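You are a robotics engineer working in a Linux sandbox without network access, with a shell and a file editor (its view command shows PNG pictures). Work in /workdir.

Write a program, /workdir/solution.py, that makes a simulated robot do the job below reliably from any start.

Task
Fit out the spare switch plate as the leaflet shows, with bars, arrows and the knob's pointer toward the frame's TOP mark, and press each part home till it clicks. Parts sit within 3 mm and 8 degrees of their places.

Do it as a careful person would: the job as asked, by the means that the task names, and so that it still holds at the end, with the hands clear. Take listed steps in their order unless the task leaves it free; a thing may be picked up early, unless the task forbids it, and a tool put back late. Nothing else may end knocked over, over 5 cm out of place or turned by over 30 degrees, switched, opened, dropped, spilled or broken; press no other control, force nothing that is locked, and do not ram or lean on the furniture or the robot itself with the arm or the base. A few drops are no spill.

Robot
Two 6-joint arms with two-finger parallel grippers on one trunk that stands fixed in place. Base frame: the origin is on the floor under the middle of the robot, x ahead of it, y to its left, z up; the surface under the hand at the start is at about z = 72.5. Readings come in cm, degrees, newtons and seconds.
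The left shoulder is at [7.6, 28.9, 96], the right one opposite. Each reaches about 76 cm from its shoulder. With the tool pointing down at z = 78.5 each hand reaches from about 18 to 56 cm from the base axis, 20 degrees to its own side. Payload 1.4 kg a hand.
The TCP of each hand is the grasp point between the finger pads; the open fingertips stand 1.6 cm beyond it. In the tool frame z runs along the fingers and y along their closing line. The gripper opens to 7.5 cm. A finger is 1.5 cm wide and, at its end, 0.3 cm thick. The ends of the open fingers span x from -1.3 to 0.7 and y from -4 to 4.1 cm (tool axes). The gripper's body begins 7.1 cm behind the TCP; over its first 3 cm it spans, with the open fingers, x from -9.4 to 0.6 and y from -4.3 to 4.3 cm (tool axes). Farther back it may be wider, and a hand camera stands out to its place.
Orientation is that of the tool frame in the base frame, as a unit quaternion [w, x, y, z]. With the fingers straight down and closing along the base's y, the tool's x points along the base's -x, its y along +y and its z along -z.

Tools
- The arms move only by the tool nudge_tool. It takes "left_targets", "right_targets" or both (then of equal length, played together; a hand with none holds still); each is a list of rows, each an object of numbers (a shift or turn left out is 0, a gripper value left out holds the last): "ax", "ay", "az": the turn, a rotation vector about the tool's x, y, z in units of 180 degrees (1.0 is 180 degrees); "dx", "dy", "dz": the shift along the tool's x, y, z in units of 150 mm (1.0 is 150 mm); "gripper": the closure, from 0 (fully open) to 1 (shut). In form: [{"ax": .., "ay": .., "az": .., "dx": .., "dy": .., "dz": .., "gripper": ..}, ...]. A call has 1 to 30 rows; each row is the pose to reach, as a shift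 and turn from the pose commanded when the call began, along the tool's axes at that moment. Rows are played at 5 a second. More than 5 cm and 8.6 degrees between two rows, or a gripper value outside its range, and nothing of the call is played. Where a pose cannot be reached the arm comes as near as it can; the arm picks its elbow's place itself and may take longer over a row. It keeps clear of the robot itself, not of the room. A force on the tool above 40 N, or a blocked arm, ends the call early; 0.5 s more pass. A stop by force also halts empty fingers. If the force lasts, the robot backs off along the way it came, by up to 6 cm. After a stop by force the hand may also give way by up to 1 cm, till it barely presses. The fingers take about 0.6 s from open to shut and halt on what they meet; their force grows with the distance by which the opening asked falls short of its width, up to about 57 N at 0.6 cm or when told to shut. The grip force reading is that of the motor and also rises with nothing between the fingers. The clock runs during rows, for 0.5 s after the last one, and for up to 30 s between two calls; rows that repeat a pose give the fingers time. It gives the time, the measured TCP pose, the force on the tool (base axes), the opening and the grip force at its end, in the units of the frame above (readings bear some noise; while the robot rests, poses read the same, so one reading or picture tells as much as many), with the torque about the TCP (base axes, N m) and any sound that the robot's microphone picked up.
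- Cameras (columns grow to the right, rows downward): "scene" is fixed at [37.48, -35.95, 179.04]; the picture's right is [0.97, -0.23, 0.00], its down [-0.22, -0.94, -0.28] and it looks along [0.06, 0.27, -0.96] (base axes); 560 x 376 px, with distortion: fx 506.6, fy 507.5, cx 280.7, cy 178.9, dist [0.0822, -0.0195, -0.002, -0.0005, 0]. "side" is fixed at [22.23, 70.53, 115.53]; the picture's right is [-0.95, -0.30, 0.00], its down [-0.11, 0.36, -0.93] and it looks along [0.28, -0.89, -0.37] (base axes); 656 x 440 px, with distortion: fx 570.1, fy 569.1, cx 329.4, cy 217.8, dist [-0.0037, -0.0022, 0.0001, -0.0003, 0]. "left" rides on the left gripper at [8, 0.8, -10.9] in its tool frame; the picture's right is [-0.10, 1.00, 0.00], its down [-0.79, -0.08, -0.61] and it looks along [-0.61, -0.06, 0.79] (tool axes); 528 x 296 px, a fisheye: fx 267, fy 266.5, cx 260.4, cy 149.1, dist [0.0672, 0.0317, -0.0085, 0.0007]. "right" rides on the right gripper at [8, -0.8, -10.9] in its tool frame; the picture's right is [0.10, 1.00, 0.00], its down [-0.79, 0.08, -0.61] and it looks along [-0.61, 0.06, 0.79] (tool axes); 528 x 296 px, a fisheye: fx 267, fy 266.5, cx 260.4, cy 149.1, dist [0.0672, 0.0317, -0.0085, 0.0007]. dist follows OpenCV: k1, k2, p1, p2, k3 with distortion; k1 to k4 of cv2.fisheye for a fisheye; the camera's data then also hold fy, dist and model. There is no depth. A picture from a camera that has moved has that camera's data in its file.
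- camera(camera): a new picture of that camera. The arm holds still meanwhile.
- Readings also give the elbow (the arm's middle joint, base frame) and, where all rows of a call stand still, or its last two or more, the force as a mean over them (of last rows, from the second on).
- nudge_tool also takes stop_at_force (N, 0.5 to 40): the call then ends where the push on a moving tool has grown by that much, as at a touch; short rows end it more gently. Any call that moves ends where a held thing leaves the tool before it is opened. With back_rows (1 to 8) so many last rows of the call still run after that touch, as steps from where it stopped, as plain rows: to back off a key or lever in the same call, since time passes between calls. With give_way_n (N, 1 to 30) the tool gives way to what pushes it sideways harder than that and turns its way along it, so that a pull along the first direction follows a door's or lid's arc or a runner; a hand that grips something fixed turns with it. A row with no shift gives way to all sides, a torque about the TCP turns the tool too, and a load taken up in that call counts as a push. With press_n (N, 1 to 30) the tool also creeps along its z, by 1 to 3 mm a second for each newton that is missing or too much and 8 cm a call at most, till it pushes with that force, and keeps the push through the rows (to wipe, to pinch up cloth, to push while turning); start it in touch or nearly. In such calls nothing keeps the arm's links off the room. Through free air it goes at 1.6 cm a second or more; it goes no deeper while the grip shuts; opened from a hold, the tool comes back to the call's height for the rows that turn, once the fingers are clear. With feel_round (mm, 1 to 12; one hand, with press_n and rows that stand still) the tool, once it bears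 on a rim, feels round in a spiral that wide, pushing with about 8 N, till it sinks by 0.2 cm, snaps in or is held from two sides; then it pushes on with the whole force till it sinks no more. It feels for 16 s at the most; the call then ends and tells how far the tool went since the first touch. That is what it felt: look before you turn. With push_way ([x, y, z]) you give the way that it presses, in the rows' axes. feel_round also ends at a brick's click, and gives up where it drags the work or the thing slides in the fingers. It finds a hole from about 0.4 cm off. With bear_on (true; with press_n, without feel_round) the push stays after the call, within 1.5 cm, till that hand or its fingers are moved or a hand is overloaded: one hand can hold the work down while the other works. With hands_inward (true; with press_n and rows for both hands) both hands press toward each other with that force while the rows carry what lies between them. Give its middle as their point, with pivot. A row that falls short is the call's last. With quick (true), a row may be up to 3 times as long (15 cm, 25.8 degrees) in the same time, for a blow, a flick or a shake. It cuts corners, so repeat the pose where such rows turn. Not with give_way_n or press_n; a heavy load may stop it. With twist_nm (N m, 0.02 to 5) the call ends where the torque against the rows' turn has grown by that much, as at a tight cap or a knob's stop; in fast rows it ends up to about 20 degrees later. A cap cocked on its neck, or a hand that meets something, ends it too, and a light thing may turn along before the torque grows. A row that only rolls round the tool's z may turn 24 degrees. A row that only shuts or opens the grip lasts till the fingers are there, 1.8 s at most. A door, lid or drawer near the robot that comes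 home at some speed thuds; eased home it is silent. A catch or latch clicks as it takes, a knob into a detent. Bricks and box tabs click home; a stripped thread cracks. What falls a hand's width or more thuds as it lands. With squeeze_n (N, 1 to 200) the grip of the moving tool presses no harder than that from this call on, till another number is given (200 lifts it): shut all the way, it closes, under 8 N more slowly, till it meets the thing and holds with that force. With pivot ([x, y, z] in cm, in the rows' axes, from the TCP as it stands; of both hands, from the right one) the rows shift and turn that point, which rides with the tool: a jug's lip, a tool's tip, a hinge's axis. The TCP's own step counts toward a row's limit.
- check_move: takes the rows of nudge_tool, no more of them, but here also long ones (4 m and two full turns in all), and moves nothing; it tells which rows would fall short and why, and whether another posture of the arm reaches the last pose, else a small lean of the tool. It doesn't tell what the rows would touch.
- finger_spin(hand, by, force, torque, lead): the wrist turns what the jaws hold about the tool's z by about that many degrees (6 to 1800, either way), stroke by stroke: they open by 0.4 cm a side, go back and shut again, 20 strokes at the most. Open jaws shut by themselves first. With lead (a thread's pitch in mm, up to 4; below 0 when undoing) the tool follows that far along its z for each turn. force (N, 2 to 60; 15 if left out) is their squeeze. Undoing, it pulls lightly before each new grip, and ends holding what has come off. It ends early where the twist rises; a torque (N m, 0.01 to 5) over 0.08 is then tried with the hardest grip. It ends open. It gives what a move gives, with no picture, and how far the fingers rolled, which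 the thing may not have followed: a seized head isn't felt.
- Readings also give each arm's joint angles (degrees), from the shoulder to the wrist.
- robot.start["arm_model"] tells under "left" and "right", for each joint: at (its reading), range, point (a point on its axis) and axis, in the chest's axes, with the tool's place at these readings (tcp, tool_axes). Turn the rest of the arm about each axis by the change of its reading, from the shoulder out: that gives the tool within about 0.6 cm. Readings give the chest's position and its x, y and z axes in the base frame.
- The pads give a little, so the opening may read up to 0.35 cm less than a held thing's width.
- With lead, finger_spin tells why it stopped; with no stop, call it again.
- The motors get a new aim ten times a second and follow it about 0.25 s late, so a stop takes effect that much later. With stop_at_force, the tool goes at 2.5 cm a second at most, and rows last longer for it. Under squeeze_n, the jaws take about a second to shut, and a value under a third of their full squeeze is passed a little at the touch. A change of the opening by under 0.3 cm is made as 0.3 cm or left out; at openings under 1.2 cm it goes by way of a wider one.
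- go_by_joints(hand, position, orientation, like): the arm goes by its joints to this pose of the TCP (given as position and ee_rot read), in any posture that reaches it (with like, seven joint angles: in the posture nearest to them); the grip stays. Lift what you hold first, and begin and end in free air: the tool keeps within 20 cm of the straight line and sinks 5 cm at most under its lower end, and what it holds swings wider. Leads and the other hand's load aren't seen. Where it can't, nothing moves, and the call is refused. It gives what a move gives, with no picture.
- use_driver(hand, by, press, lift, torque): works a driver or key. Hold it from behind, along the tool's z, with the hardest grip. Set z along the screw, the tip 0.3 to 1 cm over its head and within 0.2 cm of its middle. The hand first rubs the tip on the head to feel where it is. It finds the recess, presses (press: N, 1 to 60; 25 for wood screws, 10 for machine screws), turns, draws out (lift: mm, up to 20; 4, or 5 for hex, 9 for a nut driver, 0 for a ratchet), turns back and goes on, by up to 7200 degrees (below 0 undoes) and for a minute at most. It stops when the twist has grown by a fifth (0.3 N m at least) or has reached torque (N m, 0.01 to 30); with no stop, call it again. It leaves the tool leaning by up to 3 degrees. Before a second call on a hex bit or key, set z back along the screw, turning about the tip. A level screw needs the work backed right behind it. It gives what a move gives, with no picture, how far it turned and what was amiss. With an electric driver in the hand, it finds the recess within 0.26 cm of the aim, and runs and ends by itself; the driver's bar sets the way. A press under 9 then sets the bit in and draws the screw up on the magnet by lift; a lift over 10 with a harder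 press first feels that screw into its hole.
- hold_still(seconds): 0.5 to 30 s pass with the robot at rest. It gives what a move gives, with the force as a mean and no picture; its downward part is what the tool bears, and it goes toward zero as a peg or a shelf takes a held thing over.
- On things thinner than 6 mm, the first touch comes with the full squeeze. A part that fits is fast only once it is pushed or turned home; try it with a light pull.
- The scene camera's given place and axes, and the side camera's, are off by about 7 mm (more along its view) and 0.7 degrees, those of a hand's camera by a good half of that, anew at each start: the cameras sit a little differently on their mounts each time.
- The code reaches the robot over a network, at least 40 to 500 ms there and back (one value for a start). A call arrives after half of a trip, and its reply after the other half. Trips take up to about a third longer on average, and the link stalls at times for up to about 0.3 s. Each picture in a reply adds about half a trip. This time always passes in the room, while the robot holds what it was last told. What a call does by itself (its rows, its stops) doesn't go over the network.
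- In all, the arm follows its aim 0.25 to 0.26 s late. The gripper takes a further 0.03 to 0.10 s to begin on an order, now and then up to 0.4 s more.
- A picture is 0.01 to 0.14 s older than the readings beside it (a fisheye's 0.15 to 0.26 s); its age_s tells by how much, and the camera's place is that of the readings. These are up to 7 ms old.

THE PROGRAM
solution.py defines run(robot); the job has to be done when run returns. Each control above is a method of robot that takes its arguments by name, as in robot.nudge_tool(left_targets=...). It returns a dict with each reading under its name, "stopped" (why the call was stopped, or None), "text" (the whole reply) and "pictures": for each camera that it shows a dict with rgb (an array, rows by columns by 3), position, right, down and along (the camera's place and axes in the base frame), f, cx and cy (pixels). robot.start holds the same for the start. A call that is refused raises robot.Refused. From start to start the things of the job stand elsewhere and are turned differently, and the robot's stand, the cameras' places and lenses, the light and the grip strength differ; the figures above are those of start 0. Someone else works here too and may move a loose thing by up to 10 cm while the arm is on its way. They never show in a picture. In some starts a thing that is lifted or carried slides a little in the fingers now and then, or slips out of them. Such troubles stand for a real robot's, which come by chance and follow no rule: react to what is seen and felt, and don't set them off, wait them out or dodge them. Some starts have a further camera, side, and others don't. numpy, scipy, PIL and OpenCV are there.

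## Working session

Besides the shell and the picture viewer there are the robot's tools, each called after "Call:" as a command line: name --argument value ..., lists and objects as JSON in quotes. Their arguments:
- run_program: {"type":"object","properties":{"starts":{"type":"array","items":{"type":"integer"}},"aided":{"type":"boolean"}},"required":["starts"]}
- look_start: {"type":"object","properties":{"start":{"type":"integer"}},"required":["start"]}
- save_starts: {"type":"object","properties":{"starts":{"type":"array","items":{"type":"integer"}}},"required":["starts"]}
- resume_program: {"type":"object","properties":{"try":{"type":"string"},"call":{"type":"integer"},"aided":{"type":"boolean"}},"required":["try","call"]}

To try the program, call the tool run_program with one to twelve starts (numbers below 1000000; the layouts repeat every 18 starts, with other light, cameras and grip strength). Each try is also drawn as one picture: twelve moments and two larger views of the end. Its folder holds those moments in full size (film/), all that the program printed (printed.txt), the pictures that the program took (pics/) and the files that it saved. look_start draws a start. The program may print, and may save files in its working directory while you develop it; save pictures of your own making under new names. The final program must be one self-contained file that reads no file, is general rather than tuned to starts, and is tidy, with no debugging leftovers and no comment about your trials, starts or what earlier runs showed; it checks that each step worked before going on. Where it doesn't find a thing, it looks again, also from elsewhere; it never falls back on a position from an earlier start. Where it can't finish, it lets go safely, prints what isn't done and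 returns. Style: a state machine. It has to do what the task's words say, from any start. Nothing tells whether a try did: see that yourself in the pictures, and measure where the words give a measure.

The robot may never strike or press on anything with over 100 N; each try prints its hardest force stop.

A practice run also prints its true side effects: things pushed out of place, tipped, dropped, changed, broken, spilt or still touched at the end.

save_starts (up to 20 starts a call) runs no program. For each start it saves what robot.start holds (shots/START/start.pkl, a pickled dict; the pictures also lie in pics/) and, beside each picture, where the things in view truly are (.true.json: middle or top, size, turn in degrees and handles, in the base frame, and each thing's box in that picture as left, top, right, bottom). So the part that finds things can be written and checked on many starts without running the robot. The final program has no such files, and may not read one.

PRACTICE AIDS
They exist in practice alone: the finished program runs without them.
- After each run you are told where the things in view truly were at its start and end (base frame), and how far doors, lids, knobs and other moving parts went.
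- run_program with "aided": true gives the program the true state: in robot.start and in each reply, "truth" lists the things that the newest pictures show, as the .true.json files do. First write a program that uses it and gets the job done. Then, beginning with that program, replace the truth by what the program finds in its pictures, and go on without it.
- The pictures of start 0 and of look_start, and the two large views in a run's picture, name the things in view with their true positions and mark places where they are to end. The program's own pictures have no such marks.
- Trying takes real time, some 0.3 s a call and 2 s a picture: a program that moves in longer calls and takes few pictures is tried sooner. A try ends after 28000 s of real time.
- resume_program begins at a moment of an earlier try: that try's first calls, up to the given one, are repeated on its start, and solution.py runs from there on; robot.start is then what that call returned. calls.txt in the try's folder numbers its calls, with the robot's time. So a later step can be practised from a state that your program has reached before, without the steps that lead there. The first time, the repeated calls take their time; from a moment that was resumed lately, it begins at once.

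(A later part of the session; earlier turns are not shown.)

```bash
cd /workdir; cat src/p2.py src/p3.py
```

```text
# ---------------------------------------------------------------- pictures and edges

class View:
    """A picture with its lens. T is the camera's pose, prior what is known of it; hidden marks what the robot covers."""

    def __init__(self, picture):
        self.image = np.asarray(picture['rgb'], np.float32)
        self.size = np.array(self.image.shape[1::-1])
        self.focal = np.array([picture['f'], picture.get('fy', picture['f'])])
        self.middle = np.array([picture['cx'], picture['cy']])
        self.dist = np.array(picture.get('dist', np.zeros(5)), float)
        self.fisheye = picture.get('model') == 'fisheye'
        axes = np.array([picture['right'], picture['down'], picture['along']], float).T
        self.T = pose(Rotation.from_matrix(axes).as_matrix(), picture['position'])
        self.hidden = np.zeros(self.image.shape[:2], np.uint8)
        self.tones = self.odds = self.prior = None

    def project(self, X):
        """Pixels of points given in the camera's axes."""
        k = self.dist
        if self.fisheye:
            r = np.hypot(X[..., 0], X[..., 1]) + 1e-9
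            a = np.minimum(np.arctan2(r, X[..., 2]), 1.5)
            b = a * a
            scale = a * (1 + b * (k[0] + b * (k[1] + b * (k[2] + b * k[3])))) / r
            return X[..., :2] * scale[..., None] * self.focal + self.middle
        x, y = np.moveaxis(np.clip(X[..., :2] / np.maximum(X[..., 2:], 1e-3), -1.3, 1.3), -1, 0)
        b = x * x + y * y
        gain = 1 + b * (k[0] + b * (k[1] + b * k[4]))
        bent = [x * gain + 2 * k[2] * x * y + k[3] * (b + 2 * x * x), y * gain + k[2] * (b + 2 * y * y) + 2 * k[3] * x * y]
        return np.stack(bent, -1) * self.focal + self.middle

    def pixels(self, points):
        return self.project(xf(inv(self.T), points))

    def rays(self, pixels):
        K = np.array([[self.focal[0], 0, self.middle[0]], [0, self.focal[1], self.middle[1]], [0, 0, 1]])
        undistort = cv2.fisheye.undistortPoints if self.fisheye else cv2.undistortPoints
        flat = undistort(np.asarray(pixels, float).reshape(-1, 1, 2), K, self.dist)[:, 0]
        return unit(np.c_[flat, np.ones(len(flat))])

    def on_plane(self, pixels, z):
        rays = self.rays(pixels) @ self.T[:3, :3].T
        return self.T[:3, 3] + rays * ((z - self.T[2, 3]) / np.minimum(rays[:, 2], -0.02))[:, None]

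    def shows(self, pixels, border=4):
        inside = ((pixels > border) & (pixels < self.size - 1 - border)).all(-1)
        u, v = np.moveaxis(np.clip(pixels, 0, self.size - 1).round().astype(int), -1, 0)
        return inside & (self.hidden[v, u] == 0)

    def colours(self, pixels):
        grid = np.atleast_3d(pixels).reshape(len(pixels), -1, 2).astype(np.float32)
        return cv2.remap(self.image, grid[..., 0], grid[..., 1], cv2.INTER_CUBIC, borderMode=cv2.BORDER_REPLICATE)

    def table_colour(self):
        """The colour of the bluest large surface in the work area."""
        pixels = self.pixels(np.mgrid[25:70:60j, -30:30:60j, TABLE:TABLE:1j].reshape(3, -1).T)
        colours = np.maximum(self.colours(pixels[self.shows(pixels)])[:, 0], 0)
        warmth = np.log((colours[:, 0] + 8) / (colours[:, 2] + 8))
        return np.median(colours[np.abs(warmth - np.percentile(warmth, 15)) < 0.08], axis=0)

    def sort_colours(self, table):
        """Gives each pixel its odds, from -1 to 1, of showing each material."""
        self.tones = np.log((cv2.GaussianBlur(self.image, (0, 0), 0.6) + 8) / (table + 8)).astype(np.float32)
        r, g, b = np.moveaxis(self.tones, -1, 0)
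        light, warmth, green = (r + g + b) / 3, r - b, g - (r + b) / 2
        grain = 0.04 + 0.04 * np.clip(-light, 0, 2)
        misses = [((light - np.clip(light, dark, bright)) / soft) ** 2 + ((warmth - np.clip(warmth, cold, warm)) / grain) ** 2
                  + ((green - base - slope * warmth) / (grain + 0.03 * np.abs(warmth))) ** 2
                  for dark, bright, soft, cold, warm, base, slope in MATERIALS.values()]
        self.odds = (2 * np.exp(-0.5 * np.array(misses)) - 1) * (self.hidden == 0)
        self.odds[:, [0, -1]] = self.odds[:, :, [0, -1]] = 0

    def outline(self, shape, T, grow):
        """Mask of the pixels that a shape covers, grown by some pixels."""
        mask = np.zeros_like(self.hidden)
        X = xf(inv(self.T) @ T, shape.edge)
        for k in range(len(shape.solids)):
            pixels = self.project(X[(shape.owner == k) & (X[:, 2] > 0.5)])
            if len(pixels) > 2:
                cv2.fillConvexPoly(mask, cv2.convexHull(pixels.round().astype(np.int32)), 1)
        return cv2.dilate(mask, np.ones((2 * grow + 1,) * 2, np.uint8))

    def slopes(self, pixels, normals, reach):
        """Offsets along the normals, and how steeply the colour changes there."""
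        offsets = np.arange(-reach - 2.5, reach + 2.51, 0.5)
        across = normals[:, ::-1] * [1, -1]
        profile = np.mean([self.colours((pixels + t * across)[:, None] + offsets[:, None] * normals[:, None])
                           for t in (-1.5, -0.5, 0.5, 1.5)], axis=0)
        x = np.arange(-4, 5) * 0.5
        kernel = x * np.exp(-x * x / 1.28)
        slope = cv2.filter2D(profile, -1, (kernel / (kernel @ x))[None].astype(np.float32))
        return offsets[4:-4], np.linalg.norm(slope[:, 4:-4], axis=2)

    def ridges(self):
        """For eight directions, how clearly each pixel lies on an edge that faces that way."""
        smooth = cv2.GaussianBlur(self.image, (0, 0), 0.9)
        du, dv = [cv2.Sobel(smooth, -1, *order, scale=0.125) for order in ((1, 0), (0, 1))]
        steep = np.array([np.linalg.norm(np.cos(a) * du + np.sin(a) * dv, axis=2) for a in np.arange(8) * np.pi / 8])
        clear = np.maximum(steep - 2 * np.roll(steep, 4, axis=0) - 1, 0) / (cv2.dilate(steep.max(0), np.ones((3, 3))) + 4)
        return np.array([cv2.GaussianBlur(layer, (0, 0), 1.0) for layer in clear]) * (self.hidden == 0)

    def edges(self, pixels, normals, reach):
        """Offset and strength of the likeliest edge along each normal."""
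        offsets, steep = self.slopes(pixels, normals, reach)
        peak = (steep[:, 1:-1] >= steep[:, :-2]) & (steep[:, 1:-1] > steep[:, 2:])
        j = (peak * np.sqrt(steep[:, 1:-1]) * np.exp(-0.75 * (offsets[1:-1] / reach) ** 2)).argmax(1) + 1
        rows = np.arange(len(pixels))
        a, b, c = steep[rows, j - 1], steep[rows, j], steep[rows, j + 1]
        found = peak[rows, j - 1]
        return offsets[j] + found * 0.25 * (a - c) / np.minimum(a - 2 * b + c, -1e-6), found * b


class Body:
    """A shape at a pose T. With a prior (information on a twist in the given axes) a fit may move it."""

    def __init__(self, shape, T, prior=None, axes=np.eye(3), held=False, measured=True):
        self.shape, self.T, self.prior, self.held, self.measured = shape, T, prior, held, measured
        self.start, self.pivot = T, pose(axes, xf(T, shape.centre))
        self.match, self.points, self.information = 0.0, 0, np.zeros((6, 6))


def first_hits(scene, rays):
    """Distance, body, material and face normal that each ray meets in a list of (shape, pose in the camera)."""
    depth, body, solid = np.full(len(rays), 1e9), np.full(len(rays), -1), np.zeros(len(rays), int)
    material, normal = np.zeros(len(rays), int), np.zeros((len(rays), 3))
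    for i, (shape, T) in enumerate(scene):
        centre = xf(T, shape.centre)
        near = np.flatnonzero(centre @ centre - np.maximum(rays @ centre, 0) ** 2 < shape.radius ** 2)
        if len(near):
            t, k, n = shape.cast(inv(T)[:3, 3], rays[near] @ T[:3, :3])
            first = t < depth[near] - 1e-4
            near, k = near[first], k[first]
            depth[near], body[near], solid[near] = t[first], i, k
            material[near], normal[near] = shape.materials[k], n[first] @ T[:3, :3].T
    return depth, body, solid, material, normal


def visible_edges(view, scene, i, room=2.0):
    """Edge points of scene[i] that the picture shows clear of other edges, and the normals there."""
    shape, T = scene[i]
    facing = ((inv(T)[:3, 3] - shape.edge)[:, None] * shape.normals).sum(2) > 0
    index = np.flatnonzero(facing.any(1))
    X = xf(T, shape.edge[index])
    distance = np.linalg.norm(X, axis=1)
    pixels = view.project(X)
    along = view.project(X + 0.01 * shape.along[index] @ T[:3, :3].T) - pixels
    keep = view.shows(pixels) & (X[:, 2] > 1) & (np.linalg.norm(along, axis=1) > 0.002 * view.focal[0] / distance)
    index, distance, pixels, normals = index[keep], distance[keep], pixels[keep], unit(along[keep])[:, ::-1] * [-1, 1]
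    if not len(index) or not shape.solids:
        return index, normals
    offsets = np.array([-room, -0.15, 0.15, room])
    hits = first_hits(scene, view.rays((pixels + offsets[:, None, None] * normals).reshape(-1, 2)))
    depth, body, solid, material, normal = [hit.reshape((4, len(index)) + hit.shape[1:]) for hit in hits]
    pixel = distance / view.focal[0]

    def differ(a, b, parallel):
        step = np.abs(depth[a] - depth[b]) > 0.3 + 5 * pixel * abs(offsets[a] - offsets[b])
        bent = (normal[a] * normal[b]).sum(1) < parallel
        return (material[a] != material[b]) | (body[a] != body[b]) | ((body[a] >= 0) & (bent | step))

    own = (body == i) & (solid == shape.owner[index]) & (np.abs(depth - distance) < 0.1 + pixel)
    keep = (own[1] | own[2]) & differ(1, 2, 0.85) & (depth[1:3].min(0) > distance - 0.25 - pixel)
    keep &= ~differ(0, 1, 0.5) & ~differ(2, 3, 0.5)
    return index[keep], normals[keep]


def edge_rows(view, X, normals):
    """How far the edges at the points X (camera axes) move along their normals with a twist of these points."""
    here = view.project(X)
    g = np.stack([((view.project(X + 0.001 * e) - here) * normals).sum(1) for e in np.eye(3)], 1) / 0.001
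    return np.c_[g, np.cross(X, g)]


def adjoint(T):
    """Takes a twist about T's origin, in T's axes, to the axes in which T is given."""
    R, p = T[:3, :3], T[:3, 3]
    return np.block([[R, np.cross(p, R.T).T], [np.zeros((3, 3)), R]])


def fit(view, bodies, camera_prior=None, reaches=(5, 3, 2, 1.5), guess=None):
    """Moves the camera and the free bodies till their edges lie on the picture's. Held bodies ride with the camera.

    Each body is left with the share of its edges that were found. Returns what the picture tells of the camera's pose.
    """
    free = [body for body in bodies if body.prior is not None]
    start = view.T
    prior = np.zeros((6 + 6 * len(free),) * 2)
    for k, information in enumerate([1e10 * np.eye(6) if camera_prior is None else camera_prior] + [b.prior for b in free]):
        prior[6 * k:6 * k + 6, 6 * k:6 * k + 6] = information
    x = np.zeros(len(prior))
    if guess is not None:
        view.T, x[:6] = guess, between(start, guess)
    for k, body in enumerate(free, 1):
        x[6 * k:6 * k + 6] = between(body.pivot, body.T @ inv(body.start) @ body.pivot)

    def to_camera(body):
        return inv(start if body.held else view.T)

    for reach in reaches:
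        scene = [(body.shape, to_camera(body) @ body.T) for body in bodies]
        found = []
        for i, body in enumerate(bodies):
            body.match, body.points = 0.0, 0
            index, normals = visible_edges(view, scene, i) if body.measured else ([], [])
            if len(index) > 3:
                pixels = view.project(xf(scene[i][1], body.shape.edge[index]))
                offset, strength = view.edges(pixels, normals, reach)
                weight = np.clip((strength - 2.5) / 10, 0, 1) ** 2
                found.append((body, body.shape.edge[index], pixels + offset[:, None] * normals, normals, weight))
        for scale in (0.7 * reach, 0.4 * reach, 0.3 * reach):
            H, b = np.zeros_like(prior), np.zeros(len(x))
            for body, points, targets, normals, weight in found:
                X = xf(to_camera(body) @ body.T, points)
                error = ((targets - view.project(X)) * normals).sum(1)
                rows, J = edge_rows(view, X, normals), np.zeros((len(X), len(x)))
                if not body.held:
                    J[:, :6] = -rows
                w = weight / (1 + (error / scale) ** 2) ** 2 / 0.6 ** 2
                if body.prior is not None:
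                    k = 6 + 6 * free.index(body)
                    J[:, k:k + 6] = rows @ adjoint(to_camera(body) @ body.pivot @ pose(p=x[k:k + 3]))
                    body.information = J[:, k:k + 6].T @ (w[:, None] * J[:, k:k + 6])
                H, b = H + J.T @ (w[:, None] * J), b + J.T @ (w * error)
                body.match, body.points = np.mean((np.abs(error) < 0.8) & (weight > 0.01)), len(X)
            x += np.linalg.solve(H + prior, b - prior @ x)
            view.T = start @ twist(x[:6])
            for k, body in enumerate(free, 1):
                body.T = body.pivot @ twist(x[6 * k:6 * k + 6]) @ inv(body.pivot) @ body.start
    for body in bodies:
        if body.held:
            body.T = view.T @ inv(start) @ body.T
    return H[:6, :6] - H[:6, 6:] @ np.linalg.solve((H + prior)[6:, 6:], H[6:, :6])


# ---------------------------------------------------------------- the robot's build

SHOULDERS = {'left': np.array([6.0, 30.0, 96.0]), 'right': np.array([6.0, -30.0, 96.0])}
LIMITS = np.array([[-120, 120], [-88, 118], [24, 175], [-88, 88], [-88, 88], [-118, 118]])
STIFFNESS = np.array([8000, 8000, 8000, 1000, 1000, 1000])  # N cm per radian
WRIST = np.array([4.4, 0.0, 16.63])
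UPPER_ARM, FOREARM = 26.4, np.hypot(24.5, 6.0)


def links(hand, q):
    """Poses of the upper arm, forearm, wrist, hand and tool at the joint angles q (degrees)."""
    a = np.moveaxis(np.asarray(q, float), -1, 0)
    upper = pose(p=SHOULDERS[hand]) @ turn('z', a[0]) @ shift(2.0) @ turn('y', a[1])
    fore = upper @ shift(z=UPPER_ARM) @ turn('y', a[2] - 90)
    wrist = fore @ shift(24.5, 0.0, 6.0) @ turn('y', a[3])
    palm = wrist @ shift(7.4) @ turn('z', a[4]) @ turn('x', a[5]) @ turn('y', 90)
    return upper, fore, wrist, palm, palm @ pose(p=WRIST)


def forward(hand, q):
    return links(hand, q)[-1]


def joints(hand, T):
    """Joint angles for tool poses. Out of reach, the elbow lies beyond its limit."""
    R = T[..., :3, :3]
    x, y, z = np.moveaxis(T[..., :3, 3] - R @ WRIST - SHOULDERS[hand], -1, 0)
    swing = np.degrees(np.arctan2(y, x))
    M = turn('z', -swing)[..., :3, :3] @ R
    pitch = np.arctan2(-M[..., 2, 2], M[..., 0, 2])
    yaw = np.degrees(np.arcsin(np.clip(M[..., 1, 2], -1, 1)))
    N = (turn('z', -yaw) @ turn('y', -np.degrees(pitch)))[..., :3, :3] @ M
    roll = np.degrees(np.arctan2(N[..., 2, 1], N[..., 1, 1]))
    u, v = np.hypot(x, y) - 2.0 - 7.4 * np.cos(pitch), z + 7.4 * np.sin(pitch)
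    d = np.clip(np.hypot(u, v), 2, UPPER_ARM + FOREARM - 1e-6)
    lift = 90 - np.degrees(np.arctan2(v, u) + np.arccos((UPPER_ARM ** 2 + d * d - FOREARM ** 2) / (2 * UPPER_ARM * d)))
    elbow = 180 + np.degrees(np.arctan2(6, 24.5) - np.arccos((UPPER_ARM ** 2 + FOREARM ** 2 - d * d) / (2 * UPPER_ARM * FOREARM)))
    return np.stack([swing, lift, elbow, np.degrees(pitch) - lift - elbow + 90, yaw, roll], -1)


def within_limits(q):
    """The nearest postures that the joints allow. An elbow that is too straight is bent about the line to the wrist."""
    q = q + np.maximum(LIMITS[2, 0] + 1 - q[..., 2:3], 0) * [0, -0.49, 1, -0.51, 0, 0]
    return np.clip(q, LIMITS[:, 0] + 1, LIMITS[:, 1] - 1)


def pushing(hand, q, point, force):
    """The posture to aim at, for an arm that stays in the posture q to press at a point of its tool with a force."""
    levers = (xf(forward(hand, q + 0.01 * np.eye(6)), point) - xf(forward(hand, q), point)) / np.radians(0.01)
    return q + np.degrees(levers @ force / STIFFNESS)


def leeway(q):
    """Degrees left to the nearest joint limit."""
    return np.minimum(q - LIMITS[:, 0], LIMITS[:, 1] - q).min(-1)


def slab(*levels):
    """Convex solid through rectangles (z, x from, x to, y from, y to)."""
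    return np.array([[x, y, z] for z, x0, x1, y0, y1 in levels for x in (x0, x1) for y in (y0, y1)]), 'black'


TIP = 1.62
FINGER = Shape([slab((TIP, -0.55, 0.65, 0, 0.3), (-1.1, -2.95, 0.65, 0, 0.8)),
                slab((-1.1, -2.95, 0.65, 0, 0.8), (-3.5, -5.1, 0.65, 0, 1.8)),
                slab((-3.5, -5.1, 0.65, 0, 1.8), (-4.8, -9.4, 0.65, 0, 2.4), (-5.6, -9.4, 0.65, 0, 2.4))], spacing=0.3)
HAND = Shape([slab((-5.6, -9.4, 0.6, -4.3, 4.3), (-10.1, -9.4, 0.6, -4.3, 4.3)),
              slab((-10.1, -7.6, -1.2, -3.2, 3.2), (-21, -7.6, -1.2, -3.2, 3.2)),
              slab((-11.4, -1.2, 8, -1.5, 1.5), (-12.8, -1.2, 8, -1.5, 1.5)),
              slab((-10.3, 7.2, 10.8, -2.6, 2.6), (-14.0, 7.2, 10.8, -2.6, 2.6))], spacing=1.0)
LINKS = [Shape([slab((-5, -5, 5, -5, 5), (31, -5, 5, -5, 5))], spacing=5),
         Shape([slab((-4, -4, 29, -4.5, 4.5), (10, -4, 29, -4.5, 4.5))], spacing=5),
         Shape([slab((-4, -4, 12, -4.5, 4.5), (9, -4, 12, -4.5, 4.5))], spacing=5)]
MOUNTS = {hand: pose(Rotation.from_matrix(np.array([[-0.098 * s, 0.995, 0], [-0.787, -0.077 * s, -0.612],
                                                    [-0.609, -0.06 * s, 0.791]]).T).as_matrix(), (8.0, 0.78 * s, -10.9))
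          for hand, s in (('left', 1), ('right', -1))}


def fingers(T, opening):
    return [(FINGER, T @ np.diag([1.0, s, 1, 1]) @ shift(y=opening / 2)) for s in (1, -1)]


def gripper(T, opening):
    return fingers(T, opening) + [(HAND, T)]


class FingerOutline:
    """The lines of the two fingers that a hand camera sees against the table."""
    solids, centre, radius = [], np.zeros(3), 0
    CORNERS = np.array([[-5.04, 0.185, -3.5], [-0.54, -0.04, 1.39], [0.81, 0.04, 1.42], [0.61, 0.19, 1.78],
                        [0.52, 0.78, -1.13], [0.46, 2.36, -4.77], [0.58, 2.37, -5.21], [0.78, 2.2, -5.38]])
    STRETCHES = [(0.3, 0.97, 24), (0.15, 0.85, 6), (0.5, 0.5, 1), (0.1, 0.9, 14), (0.06, 0.94, 20), (0.25, 0.75, 4), (0.1, 0.6, 5)]

    def __init__(self, opening):
        corners = self.CORNERS + (0, opening / 2, 0)
        rows = np.array([[(a + (b - a) * t) * (1, s, 1), unit(b - a) * (1, s, 1)] for s in (1, -1)
                         for a, b, stretch in zip(corners, corners[1:], self.STRETCHES) for t in np.linspace(*stretch)])
        self.edge, self.along = rows[:, 0], rows[:, 1]
        self.normals = np.tile([UP, -UP], (len(rows), 1, 1))
```

```bash
cd /workdir; cat src/p4.py src/p5.py
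```

```text
# ---------------------------------------------------------------- finding things in a picture

WORK_AREA = (22.0, 79.0, -58.0, 54.0)
ON_TABLE = sigmas(0.6, 0.6, 0.003, 0.02, 0.02, 8)
SUPPORTS = {'frame': FRAME_TOP, 'rest': 2.8, 'board': 1.68}
GROUNDS = [list(MATERIALS).index(material) for material in ('table', 'mat', 'wood')]
RANDOM = np.random.default_rng(0)


def score(view, shape, poses, odds):
    """Sum of the odds over the pixels that the shape covers, for each of many poses."""
    C = (inv(view.T) @ poses).astype(np.float32)
    X = xf(C, shape.spots.astype(np.float32))
    facing = np.maximum(inv(C)[:, :3, 3] @ shape.spot_normals.T - (shape.spots * shape.spot_normals).sum(1), 0)
    u, v = np.moveaxis(np.clip(view.project(X) + 0.5, 0, view.size - 1).astype(int), -1, 0)
    return (odds[shape.spot_materials, v, u] * facing * np.einsum('knc,knc->kn', X, X) ** -1.5).sum(1)


def jog(poses, pivot, information, size, count):
    """So many copies of the poses, each moved by a random twist about a pivot."""
    twists = RANDOM.normal(size=(count, 6)) @ np.linalg.cholesky(np.linalg.inv(information)).T
    return pivot @ twist(size * twists) @ inv(pivot) @ poses[np.arange(count) % len(poses)]


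def climb(rate, poses, pivot, information, kept=6):
    """The best rated of the poses, bettered by ever smaller random twists."""
    for size in (1, 0.7, 0.5, 0.3, 0.2, 0):
        rates = np.concatenate([rate(part) for part in np.array_split(poses, len(poses) // 500 + 1)])
        best = poses[np.argsort(-rates)[:kept]]
        poses = np.concatenate([best, jog(best, pivot, information, size, 30 * kept)])
    return best[0]


def seek(view, others, body, pivot, information):
    """The pose, among those that the information leaves likely, in which a body's edges best meet the picture's."""
    index, normals = visible_edges(view, [(b.shape, inv(view.T) @ b.T) for b in [body] + others], 0, 1.0)
    if len(index) < 10:
        return body.T
    some = slice(None, None, len(index) // 200 + 1)
    points, facing = body.shape.edge[index[some]], (np.arctan2(*normals[some].T[::-1]) * 8 / np.pi).round().astype(int) % 8

    def rate(poses):
        u, v = np.moveaxis(np.clip(view.project(xf(inv(view.T) @ poses, points)) + 0.5, 0, view.size - 1).astype(int), -1, 0)
        return view.ridges[facing, v, u].mean(1)

    return climb(rate, np.concatenate([body.T[None], jog(body.T[None], pivot, information, 1.3, 4000)]), pivot, 16 * information, 24)


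def judge(view, bodies, body):
    """How well the picture's colours bear a body out, and how well its marks stand out; both up to 1."""
    shape, scene = body.shape, [(b.shape, inv(view.T) @ b.T) for b in bodies]
    corners = view.pixels(xf(body.T, shape.edge))
    step = max(1, int(np.sqrt(np.ptp(corners, axis=0).prod()) / 60))
    low, high = np.clip([corners.min(0) - 4 * step, corners.max(0) + 5 * step], 0, view.size).astype(int)
    if (high - low).min() < 4:
        return -1.0, 0.0
    v, u = np.mgrid[low[1]:high[1]:step, low[0]:high[0]:step]
    _, owner, solid, material, _ = first_hits(scene, view.rays(np.c_[u.ravel(), v.ravel()]))
    owner, solid, material = [hit.reshape(u.shape) for hit in (owner, solid, material)]
    shown, odds, tones = view.hidden[v, u] == 0, view.odds[:, v, u], view.tones[v, u]
    own = shown & (owner == bodies.index(body))
    if own.sum() < 20:
        return -1.0, 0.0

    def around(mask, width):
        return (cv2.dilate(mask.astype(np.uint8), np.ones((2 * width + 1,) * 2, np.uint8)) > 0) & ~mask

    plain, halo = own & (solid < shape.plain), shown & (owner < 0) & around(own, 3) & ~around(own, 1)
    areas = [(m, plain & (material == m)) for m in np.unique(material[plain])]
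    cores = [odds[m][area & ~around(~area, 1)] for m, area in areas]
    agreement = sum(core.sum() / (len(core) + 1) ** 0.5 for core in cores) / (1 + sum(len(core) ** 0.5 for core in cores))
    spill = sum(np.maximum(odds[m][halo & around(area, 3)], 0).sum() for m, area in areas) / (halo.sum() + 10)
    contrasts = []
    for k in range(shape.plain, len(shape.solids)):
        mark = own & (solid == k)
        host = plain & around(mark, 3)
        if mark.any() and host.any():
            contrast = (tones[mark].mean(0) - np.median(tones[host], axis=0)) @ MARK_TONES[shape.solids[k][1]]
            contrasts.append(np.clip(contrast, -0.5, 1) * mark.sum() / (mark.sum() + 1))
    return agreement - spill, np.mean(contrasts) if contrasts else 0.5


MARK_TONES = {'hole': (-0.5, -1.5, -1.5), 'grey': (0.6, 0.6, 0.6), 'white': (0.5, 0.5, 0.5),
              'red': (2, -2, 0), 'yellow': (1, 1, -2), 'blue': (-2, 0, 2)}


def merit(view, bodies, body):
    """One figure for a fitted body: about 1 for the right thing in the right pose."""
    agreement, marks = judge(view, bodies, body)
    return 0.4 * agreement + 0.6 * body.match ** 2 + 0.2 * marks - 0.1


def blobs(view, odds, name, area, count):
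    """Places on the table where the thing's telling material gathers."""
    shape = SHAPES[name]
    solid = shape.solids[1 if name.endswith(('switch', 'rocker', 'socket', 'regulator')) else 0]
    size = 0.3 * np.sqrt(np.ptp(solid[0], axis=0)[:2].prod()) if shape.radius < 5 else 2.5
    grid = np.moveaxis(np.mgrid[area[0] - 3:area[1] + 3:0.25, area[2] - 3:area[3] + 3:0.25], 0, -1)
    height = np.full(grid.shape[:2] + (1,), TABLE + min(shape.high[2], 2.5))
    pixels = view.pixels(np.concatenate([grid, height], -1)).astype(np.float32)
    flat, bare = [cv2.remap(np.maximum(odds[materials].max(0), 0), pixels, None, cv2.INTER_LINEAR)
                  for materials in ([list(MATERIALS).index(solid[1])], GROUNDS)]
    blob = cv2.GaussianBlur(flat, (0, 0), 4 * size) - 0.9 * cv2.GaussianBlur(flat, (0, 0), 9 * size)
    blob *= np.minimum(1, 0.05 + 4 * cv2.GaussianBlur(bare, (0, 0), 4 * size + 5))
    peak = (blob == cv2.dilate(blob, np.ones((9, 9)))) & (blob > 0.02)
    peak[:12], peak[-12:], peak[:, :12], peak[:, -12:] = False, False, False, False
    return grid[peak][np.argsort(-blob[peak])[:count]]


def ground(points, things):
    """Height of what a thing lies on at each of these points."""
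    z = np.full(len(points), TABLE)
    for name, height in SUPPORTS.items():
        if name in things:
            local = xf(inv(things[name]), np.c_[points[:, :2], z])
            z[(np.abs(local[:, :2]) < SHAPES[name].high[:2]).all(1)] = TABLE + height
    return z


def at_rest(shape, T):
    """The pose on the table into which a shape falls when it is let go."""
    rests = (shape.rests[:, None] @ shape.twins).reshape(-1, 4, 4)
    rest = rests[np.argmax(rests[:, 2, :3] @ T[2, :3])]
    centre = xf(T, shape.centre)
    T = about(centre, align(T[:3, :3] @ rest[2, :3], UP)) @ T
    return shift(z=TABLE + xf(rest, shape.centre)[2] - centre[2]) @ T


def backdrop(view, things, name):
    """The other things as bodies, and the colour odds without what these account for."""
    others = [Body(SHAPES[other], T, measured=False) for other, T in things.items() if other != name]
    odds = view.odds.copy()
    for other in others:
        covered = view.outline(other.shape, other.T, 1) > 0
        for m in set(other.shape.materials) - set(GROUNDS):
            odds[m][covered] = np.minimum(odds[m][covered], 0)
    return others, odds


def best_turn(view, others, shape, T, prior, trust=0.2, **options):
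    """Fits a shape, and tries the turns that leave its outline alike, trusting the given one. Gives the best merit and pose."""
    body, expected = Body(shape, T, prior, **options), view.T
    slack = None if view.prior is None or body.held else view.prior / 4
    fit(view, others + [body], slack, (4, 2.5, 1.5))
    if len(shape.turns) > len(shape.twins):
        turned = [Body(shape, body.T @ turn('z', angle), prior, **options) for angle in shape.turns]
        body = max(turned, key=lambda option: sum(judge(view, others + [option], option)) + trust * (option is turned[0]))
        fit(view, others + [body], slack, (2, 1.5))
    value, view.T = merit(view, others + [body], body), expected
    return value, body.T


def identify(view, name, place, things, others, odds, any_side):
    """Merit and pose of a thing, if it were what lies at this place."""
    shape, found = SHAPES[name], []
    step = 0.7 if shape.radius < 5 else 1.5
    points = place + step * np.array([p for p in itertools.product(range(-2, 3), repeat=2) if np.hypot(*p) < 2.3])
    points = np.c_[points, ground(points, things)]
    for k, rest in enumerate(shape.rests if any_side and shape.radius < 5 else shape.rests[:1]):
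        poses = pose(p=points)[:, None] @ turn('z', np.arange(0, 360, 20 if shape.radius < 5 else 8)) @ rest
        T = climb(lambda options: score(view, shape, options, odds), poses.reshape(-1, 4, 4), shift(*place, TABLE),
                  sigmas(step / 2, step / 2, 1e-4, 1e-3, 1e-3, 30 / shape.radius))
        value, T = best_turn(view, others, shape, T, ON_TABLE, 0)
        found.append((value - 0.03 * (k > 0), T))
    return max(found, key=lambda option: option[0])


def locate(view, names, things, area=WORK_AREA, any_side=False):
    """Searches a picture for those of the named things that are not known yet, the large ones first."""
    for group in SEARCH_ORDER:
        wanted = [name for name in group if name.replace('full ', '') in set(names) - set(things)]
        if not wanted:
            continue
        others, odds = backdrop(view, things, None)
        places, options = [], {}
        for name in wanted:
            for place in blobs(view, odds, name, area, len(wanted) + 2):
                near = [k for k, other in enumerate(places) if np.linalg.norm(other - place) < 2.2] + [len(places)]
                places.append(place)
                options.setdefault((name, near[0]), identify(view, name, place, things, others, odds, any_side))
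        gains = np.array([[max(options.get((name, k), (0,))[0] - FOUND, 0) for k in range(len(places))] for name in wanted])
        for i, k in zip(*linear_sum_assignment(-gains)):
            if gains[i, k] > 0:
                things[wanted[i].replace('full ', '')] = options[wanted[i], k][1]
                LOG.append((wanted[i], gains[i, k] + FOUND))
                if wanted[i] == 'full rest':
                    things['cover'] = things['rest'] @ shift(z=SUPPORTS['rest'])


SEARCH_ORDER = [('full rest',), ('frame',), ('rest',), ('cover',), ('full board',), ('board',), ('guard',),
                ('blue switch', 'blue rocker'), ('yellow switch', 'yellow rocker'), ('red switch', 'red rocker'),
                ('socket', 'regulator', 'blank', 'knob')]
THINGS = ['frame', 'rest', 'board', *LEAFLET]
FOUND = 0.5
LOG = []


# ---------------------------------------------------------------- the arms

class Rig:
    """Kalman filter on the errors of the robot, in a world that is tied to the frame.

    The robot's stand has a shift and a turn. Each arm has joint offsets, a shift of its shoulder, a twist of its
    camera, and further joint offsets that hold only near one posture.
    """
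    JOINTS, SHOULDER, MOUNT, LOCAL = np.arange(6), np.arange(6, 9), np.arange(9, 15), np.arange(15, 21)
    LOCAL_SPREAD = np.array([0.1, 0.15, 0.2, 0.25, 0.3, 0.3])
    FIRST = {'left': 3, 'right': 24}

    def __init__(self):
        arm = np.r_[0.7, 1.2, 1.5, 2.5, 2.0, 2.5, 0.7, 0.5, 0.35, 0.25, 0.25, 0.45, [0.008] * 3, self.LOCAL_SPREAD]
        self.x, self.P = np.zeros(45), np.diag(np.r_[1.8, 1.8, 0.5, arm, arm] ** 2)
        self.postures = {}

    def errors(self, hand, x=None):
        """Pose of the arm's base, offsets of its joints, and the camera's pose on the tool."""
        x = self.x if x is None else x
        own = x[self.FIRST[hand]:]
        base = shift(x[0], x[1]) @ turn('z', x[2]) @ pose(p=own[self.SHOULDER])
        return base, own[self.JOINTS] + own[self.LOCAL], MOUNTS[hand] @ twist(own[self.MOUNT])

    def tool(self, hand, q, x=None):
        base, offsets, _ = self.errors(hand, x)
        return base @ forward(hand, q + offsets)

    def camera(self, hand, q, x=None):
        return self.tool(hand, q, x) @ self.errors(hand, x)[2]

    def joints(self, hand, T):
        """The joint angles to ask for, to bring the tool truly to these poses."""
        base, offsets, _ = self.errors(hand)
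        return joints(hand, inv(base) @ T) - offsets

    def move_on(self, hand, q):
        """Forgets as much of the local offsets as the posture has changed."""
        kept = 0.9 * np.exp(-np.linalg.norm(q - self.postures.get(hand, q)) / 30)
        self.postures[hand], local = q, self.FIRST[hand] + self.LOCAL
        self.x[local] *= kept
        self.P[local] *= kept
        self.P[:, local] *= kept
        self.P[local, local] += (1 - kept ** 2) * self.LOCAL_SPREAD ** 2

    def expect(self, model):
        """The pose that a model of the errors gives, its Jacobian and its information."""
        T = model(self.x)
        J = np.array([between(T, model(self.x + step)) for step in 1e-4 * np.eye(len(self.x))]).T / 1e-4
        return T, J, np.linalg.inv(J @ self.P @ J.T + 1e-10 * np.eye(6))

    def learn(self, model, T, information):
        """Takes in a pose that was fitted under the model's own prior, and what the picture told of it."""
        _, J, prior = self.expect(model)
        gain = self.P @ J.T @ prior
        for _ in range(3):
            self.x = self.x + gain @ between(model(self.x), T)
        information = information @ np.linalg.inv(np.eye(6) + np.linalg.inv(sigmas(*[0.04] * 3, *[0.12] * 3)) @ information)
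        self.P = self.P - gain @ (np.linalg.inv(prior) - np.linalg.inv(prior + information)) @ gain.T


class Trouble(Exception):
    """A step did not work."""


def paced(hand, path, length, angle):
    """As few of a dense path's postures as keep each row within a length and an angle."""
    path = within_limits(path)
    poses = forward(hand, path)
    steps = inv(poses[:-1]) @ poses[1:]
    costs = np.maximum(np.linalg.norm(steps[:, :3, 3], axis=1) / length,
                       np.degrees(np.linalg.norm(rotvec(steps[:, :3, :3]), axis=1)) / angle)
    spent = np.r_[0, np.cumsum(costs + 1e-9)]
    marks = np.linspace(0, spent[-1], int(spent[-1]) + 2)[1:]
    return np.stack([np.interp(marks, spent, joint) for joint in path.T], 1)


class Arm:
    """One arm. Poses that it takes and gives are true ones, as far as the rig knows."""
    SHAKE = np.outer(np.repeat([0.6, -0.48, 0.36, -0.26, 0.17, -0.09, 0], 2), [0.7, 1, -1, 1, 1, 1])

    def __init__(self, robot, rig, hand):
        self.robot, self.rig, self.hand, self.clicks = robot, rig, hand, 0
        self.note(robot.start)
        self.aim = self.q

    def note(self, reply):
        w, x, y, z = reply[self.hand + '_ee_rot']
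        self.q = joints(self.hand, pose(Rotation.from_quat([x, y, z, w]).as_matrix(), reply[self.hand + '_position']))
        self.opening, self.reply = reply[self.hand + '_gripper_width'], reply
        self.clicks += reply['text'].count('click')

    @property
    def tool(self):
        return self.rig.tool(self.hand, self.q)

    @property
    def aimed(self):
        return self.rig.tool(self.hand, self.aim)

    def play(self, path, opening=None, lag=3.0):
        """Plays postures as rows. If the arm is stopped or lags too far, it aims at where it has got to."""
        for first in range(0, len(path), 30):
            part = within_limits(np.array(path[first:first + 30]))
            start = forward(self.hand, self.aim)
            rows = [dict(zip(('dx', 'dy', 'dz', 'ax', 'ay', 'az'), (between(start, T) / np.repeat([15, np.pi], 3)).tolist()))
                    for T in forward(self.hand, part)]
            if opening is not None:
                rows = [dict(row, gripper=float(np.clip(1 - opening / 7.5, 0, 1))) for row in rows]
            self.note(self.robot.nudge_tool(**{self.hand + '_targets': rows}))
            self.aim = part[-1]
            if self.reply['stopped'] or apart(self.aimed, self.tool)[0] > lag:
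                self.aim = self.q
                raise Trouble(self.reply['stopped'] or f'the {self.hand} arm fell short')

    def straight(self, A, B):
        """Dense postures along the straight way between two poses."""
        return self.rig.joints(self.hand, A @ twist(np.linspace(0, 1, 25)[:, None] * between(A, B)))

    def line(self, *poses, step=2.0, opening=None, lag=3.0):
        """Goes straight from pose to pose."""
        legs = [paced(self.hand, self.straight(A, B), step, 5) for A, B in zip((self.aimed,) + poses, poses)]
        self.play(np.vstack(legs), opening, lag)

    def settle(self, T):
        """Goes the short way to a pose. A fading shake frees the joints from their friction there."""
        path = paced(self.hand, self.straight(self.aimed, T), 2.0, 5)
        self.play(np.vstack([path, path[-1] + self.SHAKE]))
        self.aim = self.q

    def relax(self):
        """Takes back whatever the arm presses with."""
        self.play(paced(self.hand, np.linspace(self.aim, self.q, 25), 2.5, 6))

    def press(self, point, force):
        """Presses straight down with a point of the tool, harder and harder till it clicks. Tells whether it did."""
        clicks = self.clicks
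        for share in np.linspace(0, 1, int(force / 3) + 1)[1:]:
            aim = pushing(self.hand, self.q, point, -share * force * UP)
            self.play(paced(self.hand, np.linspace(self.aim, aim, 25), 1.2, 4), lag=np.inf)
            LOG.append(('press', round(share * force, 1), xf(self.tool, point), self.reply[self.hand + '_contact_force'], self.clicks - clicks))
            if self.clicks > clicks:
                break
        self.relax()
        return self.clicks > clicks

    def grip(self, opening):
        self.play([self.aim] * 4, opening)
```

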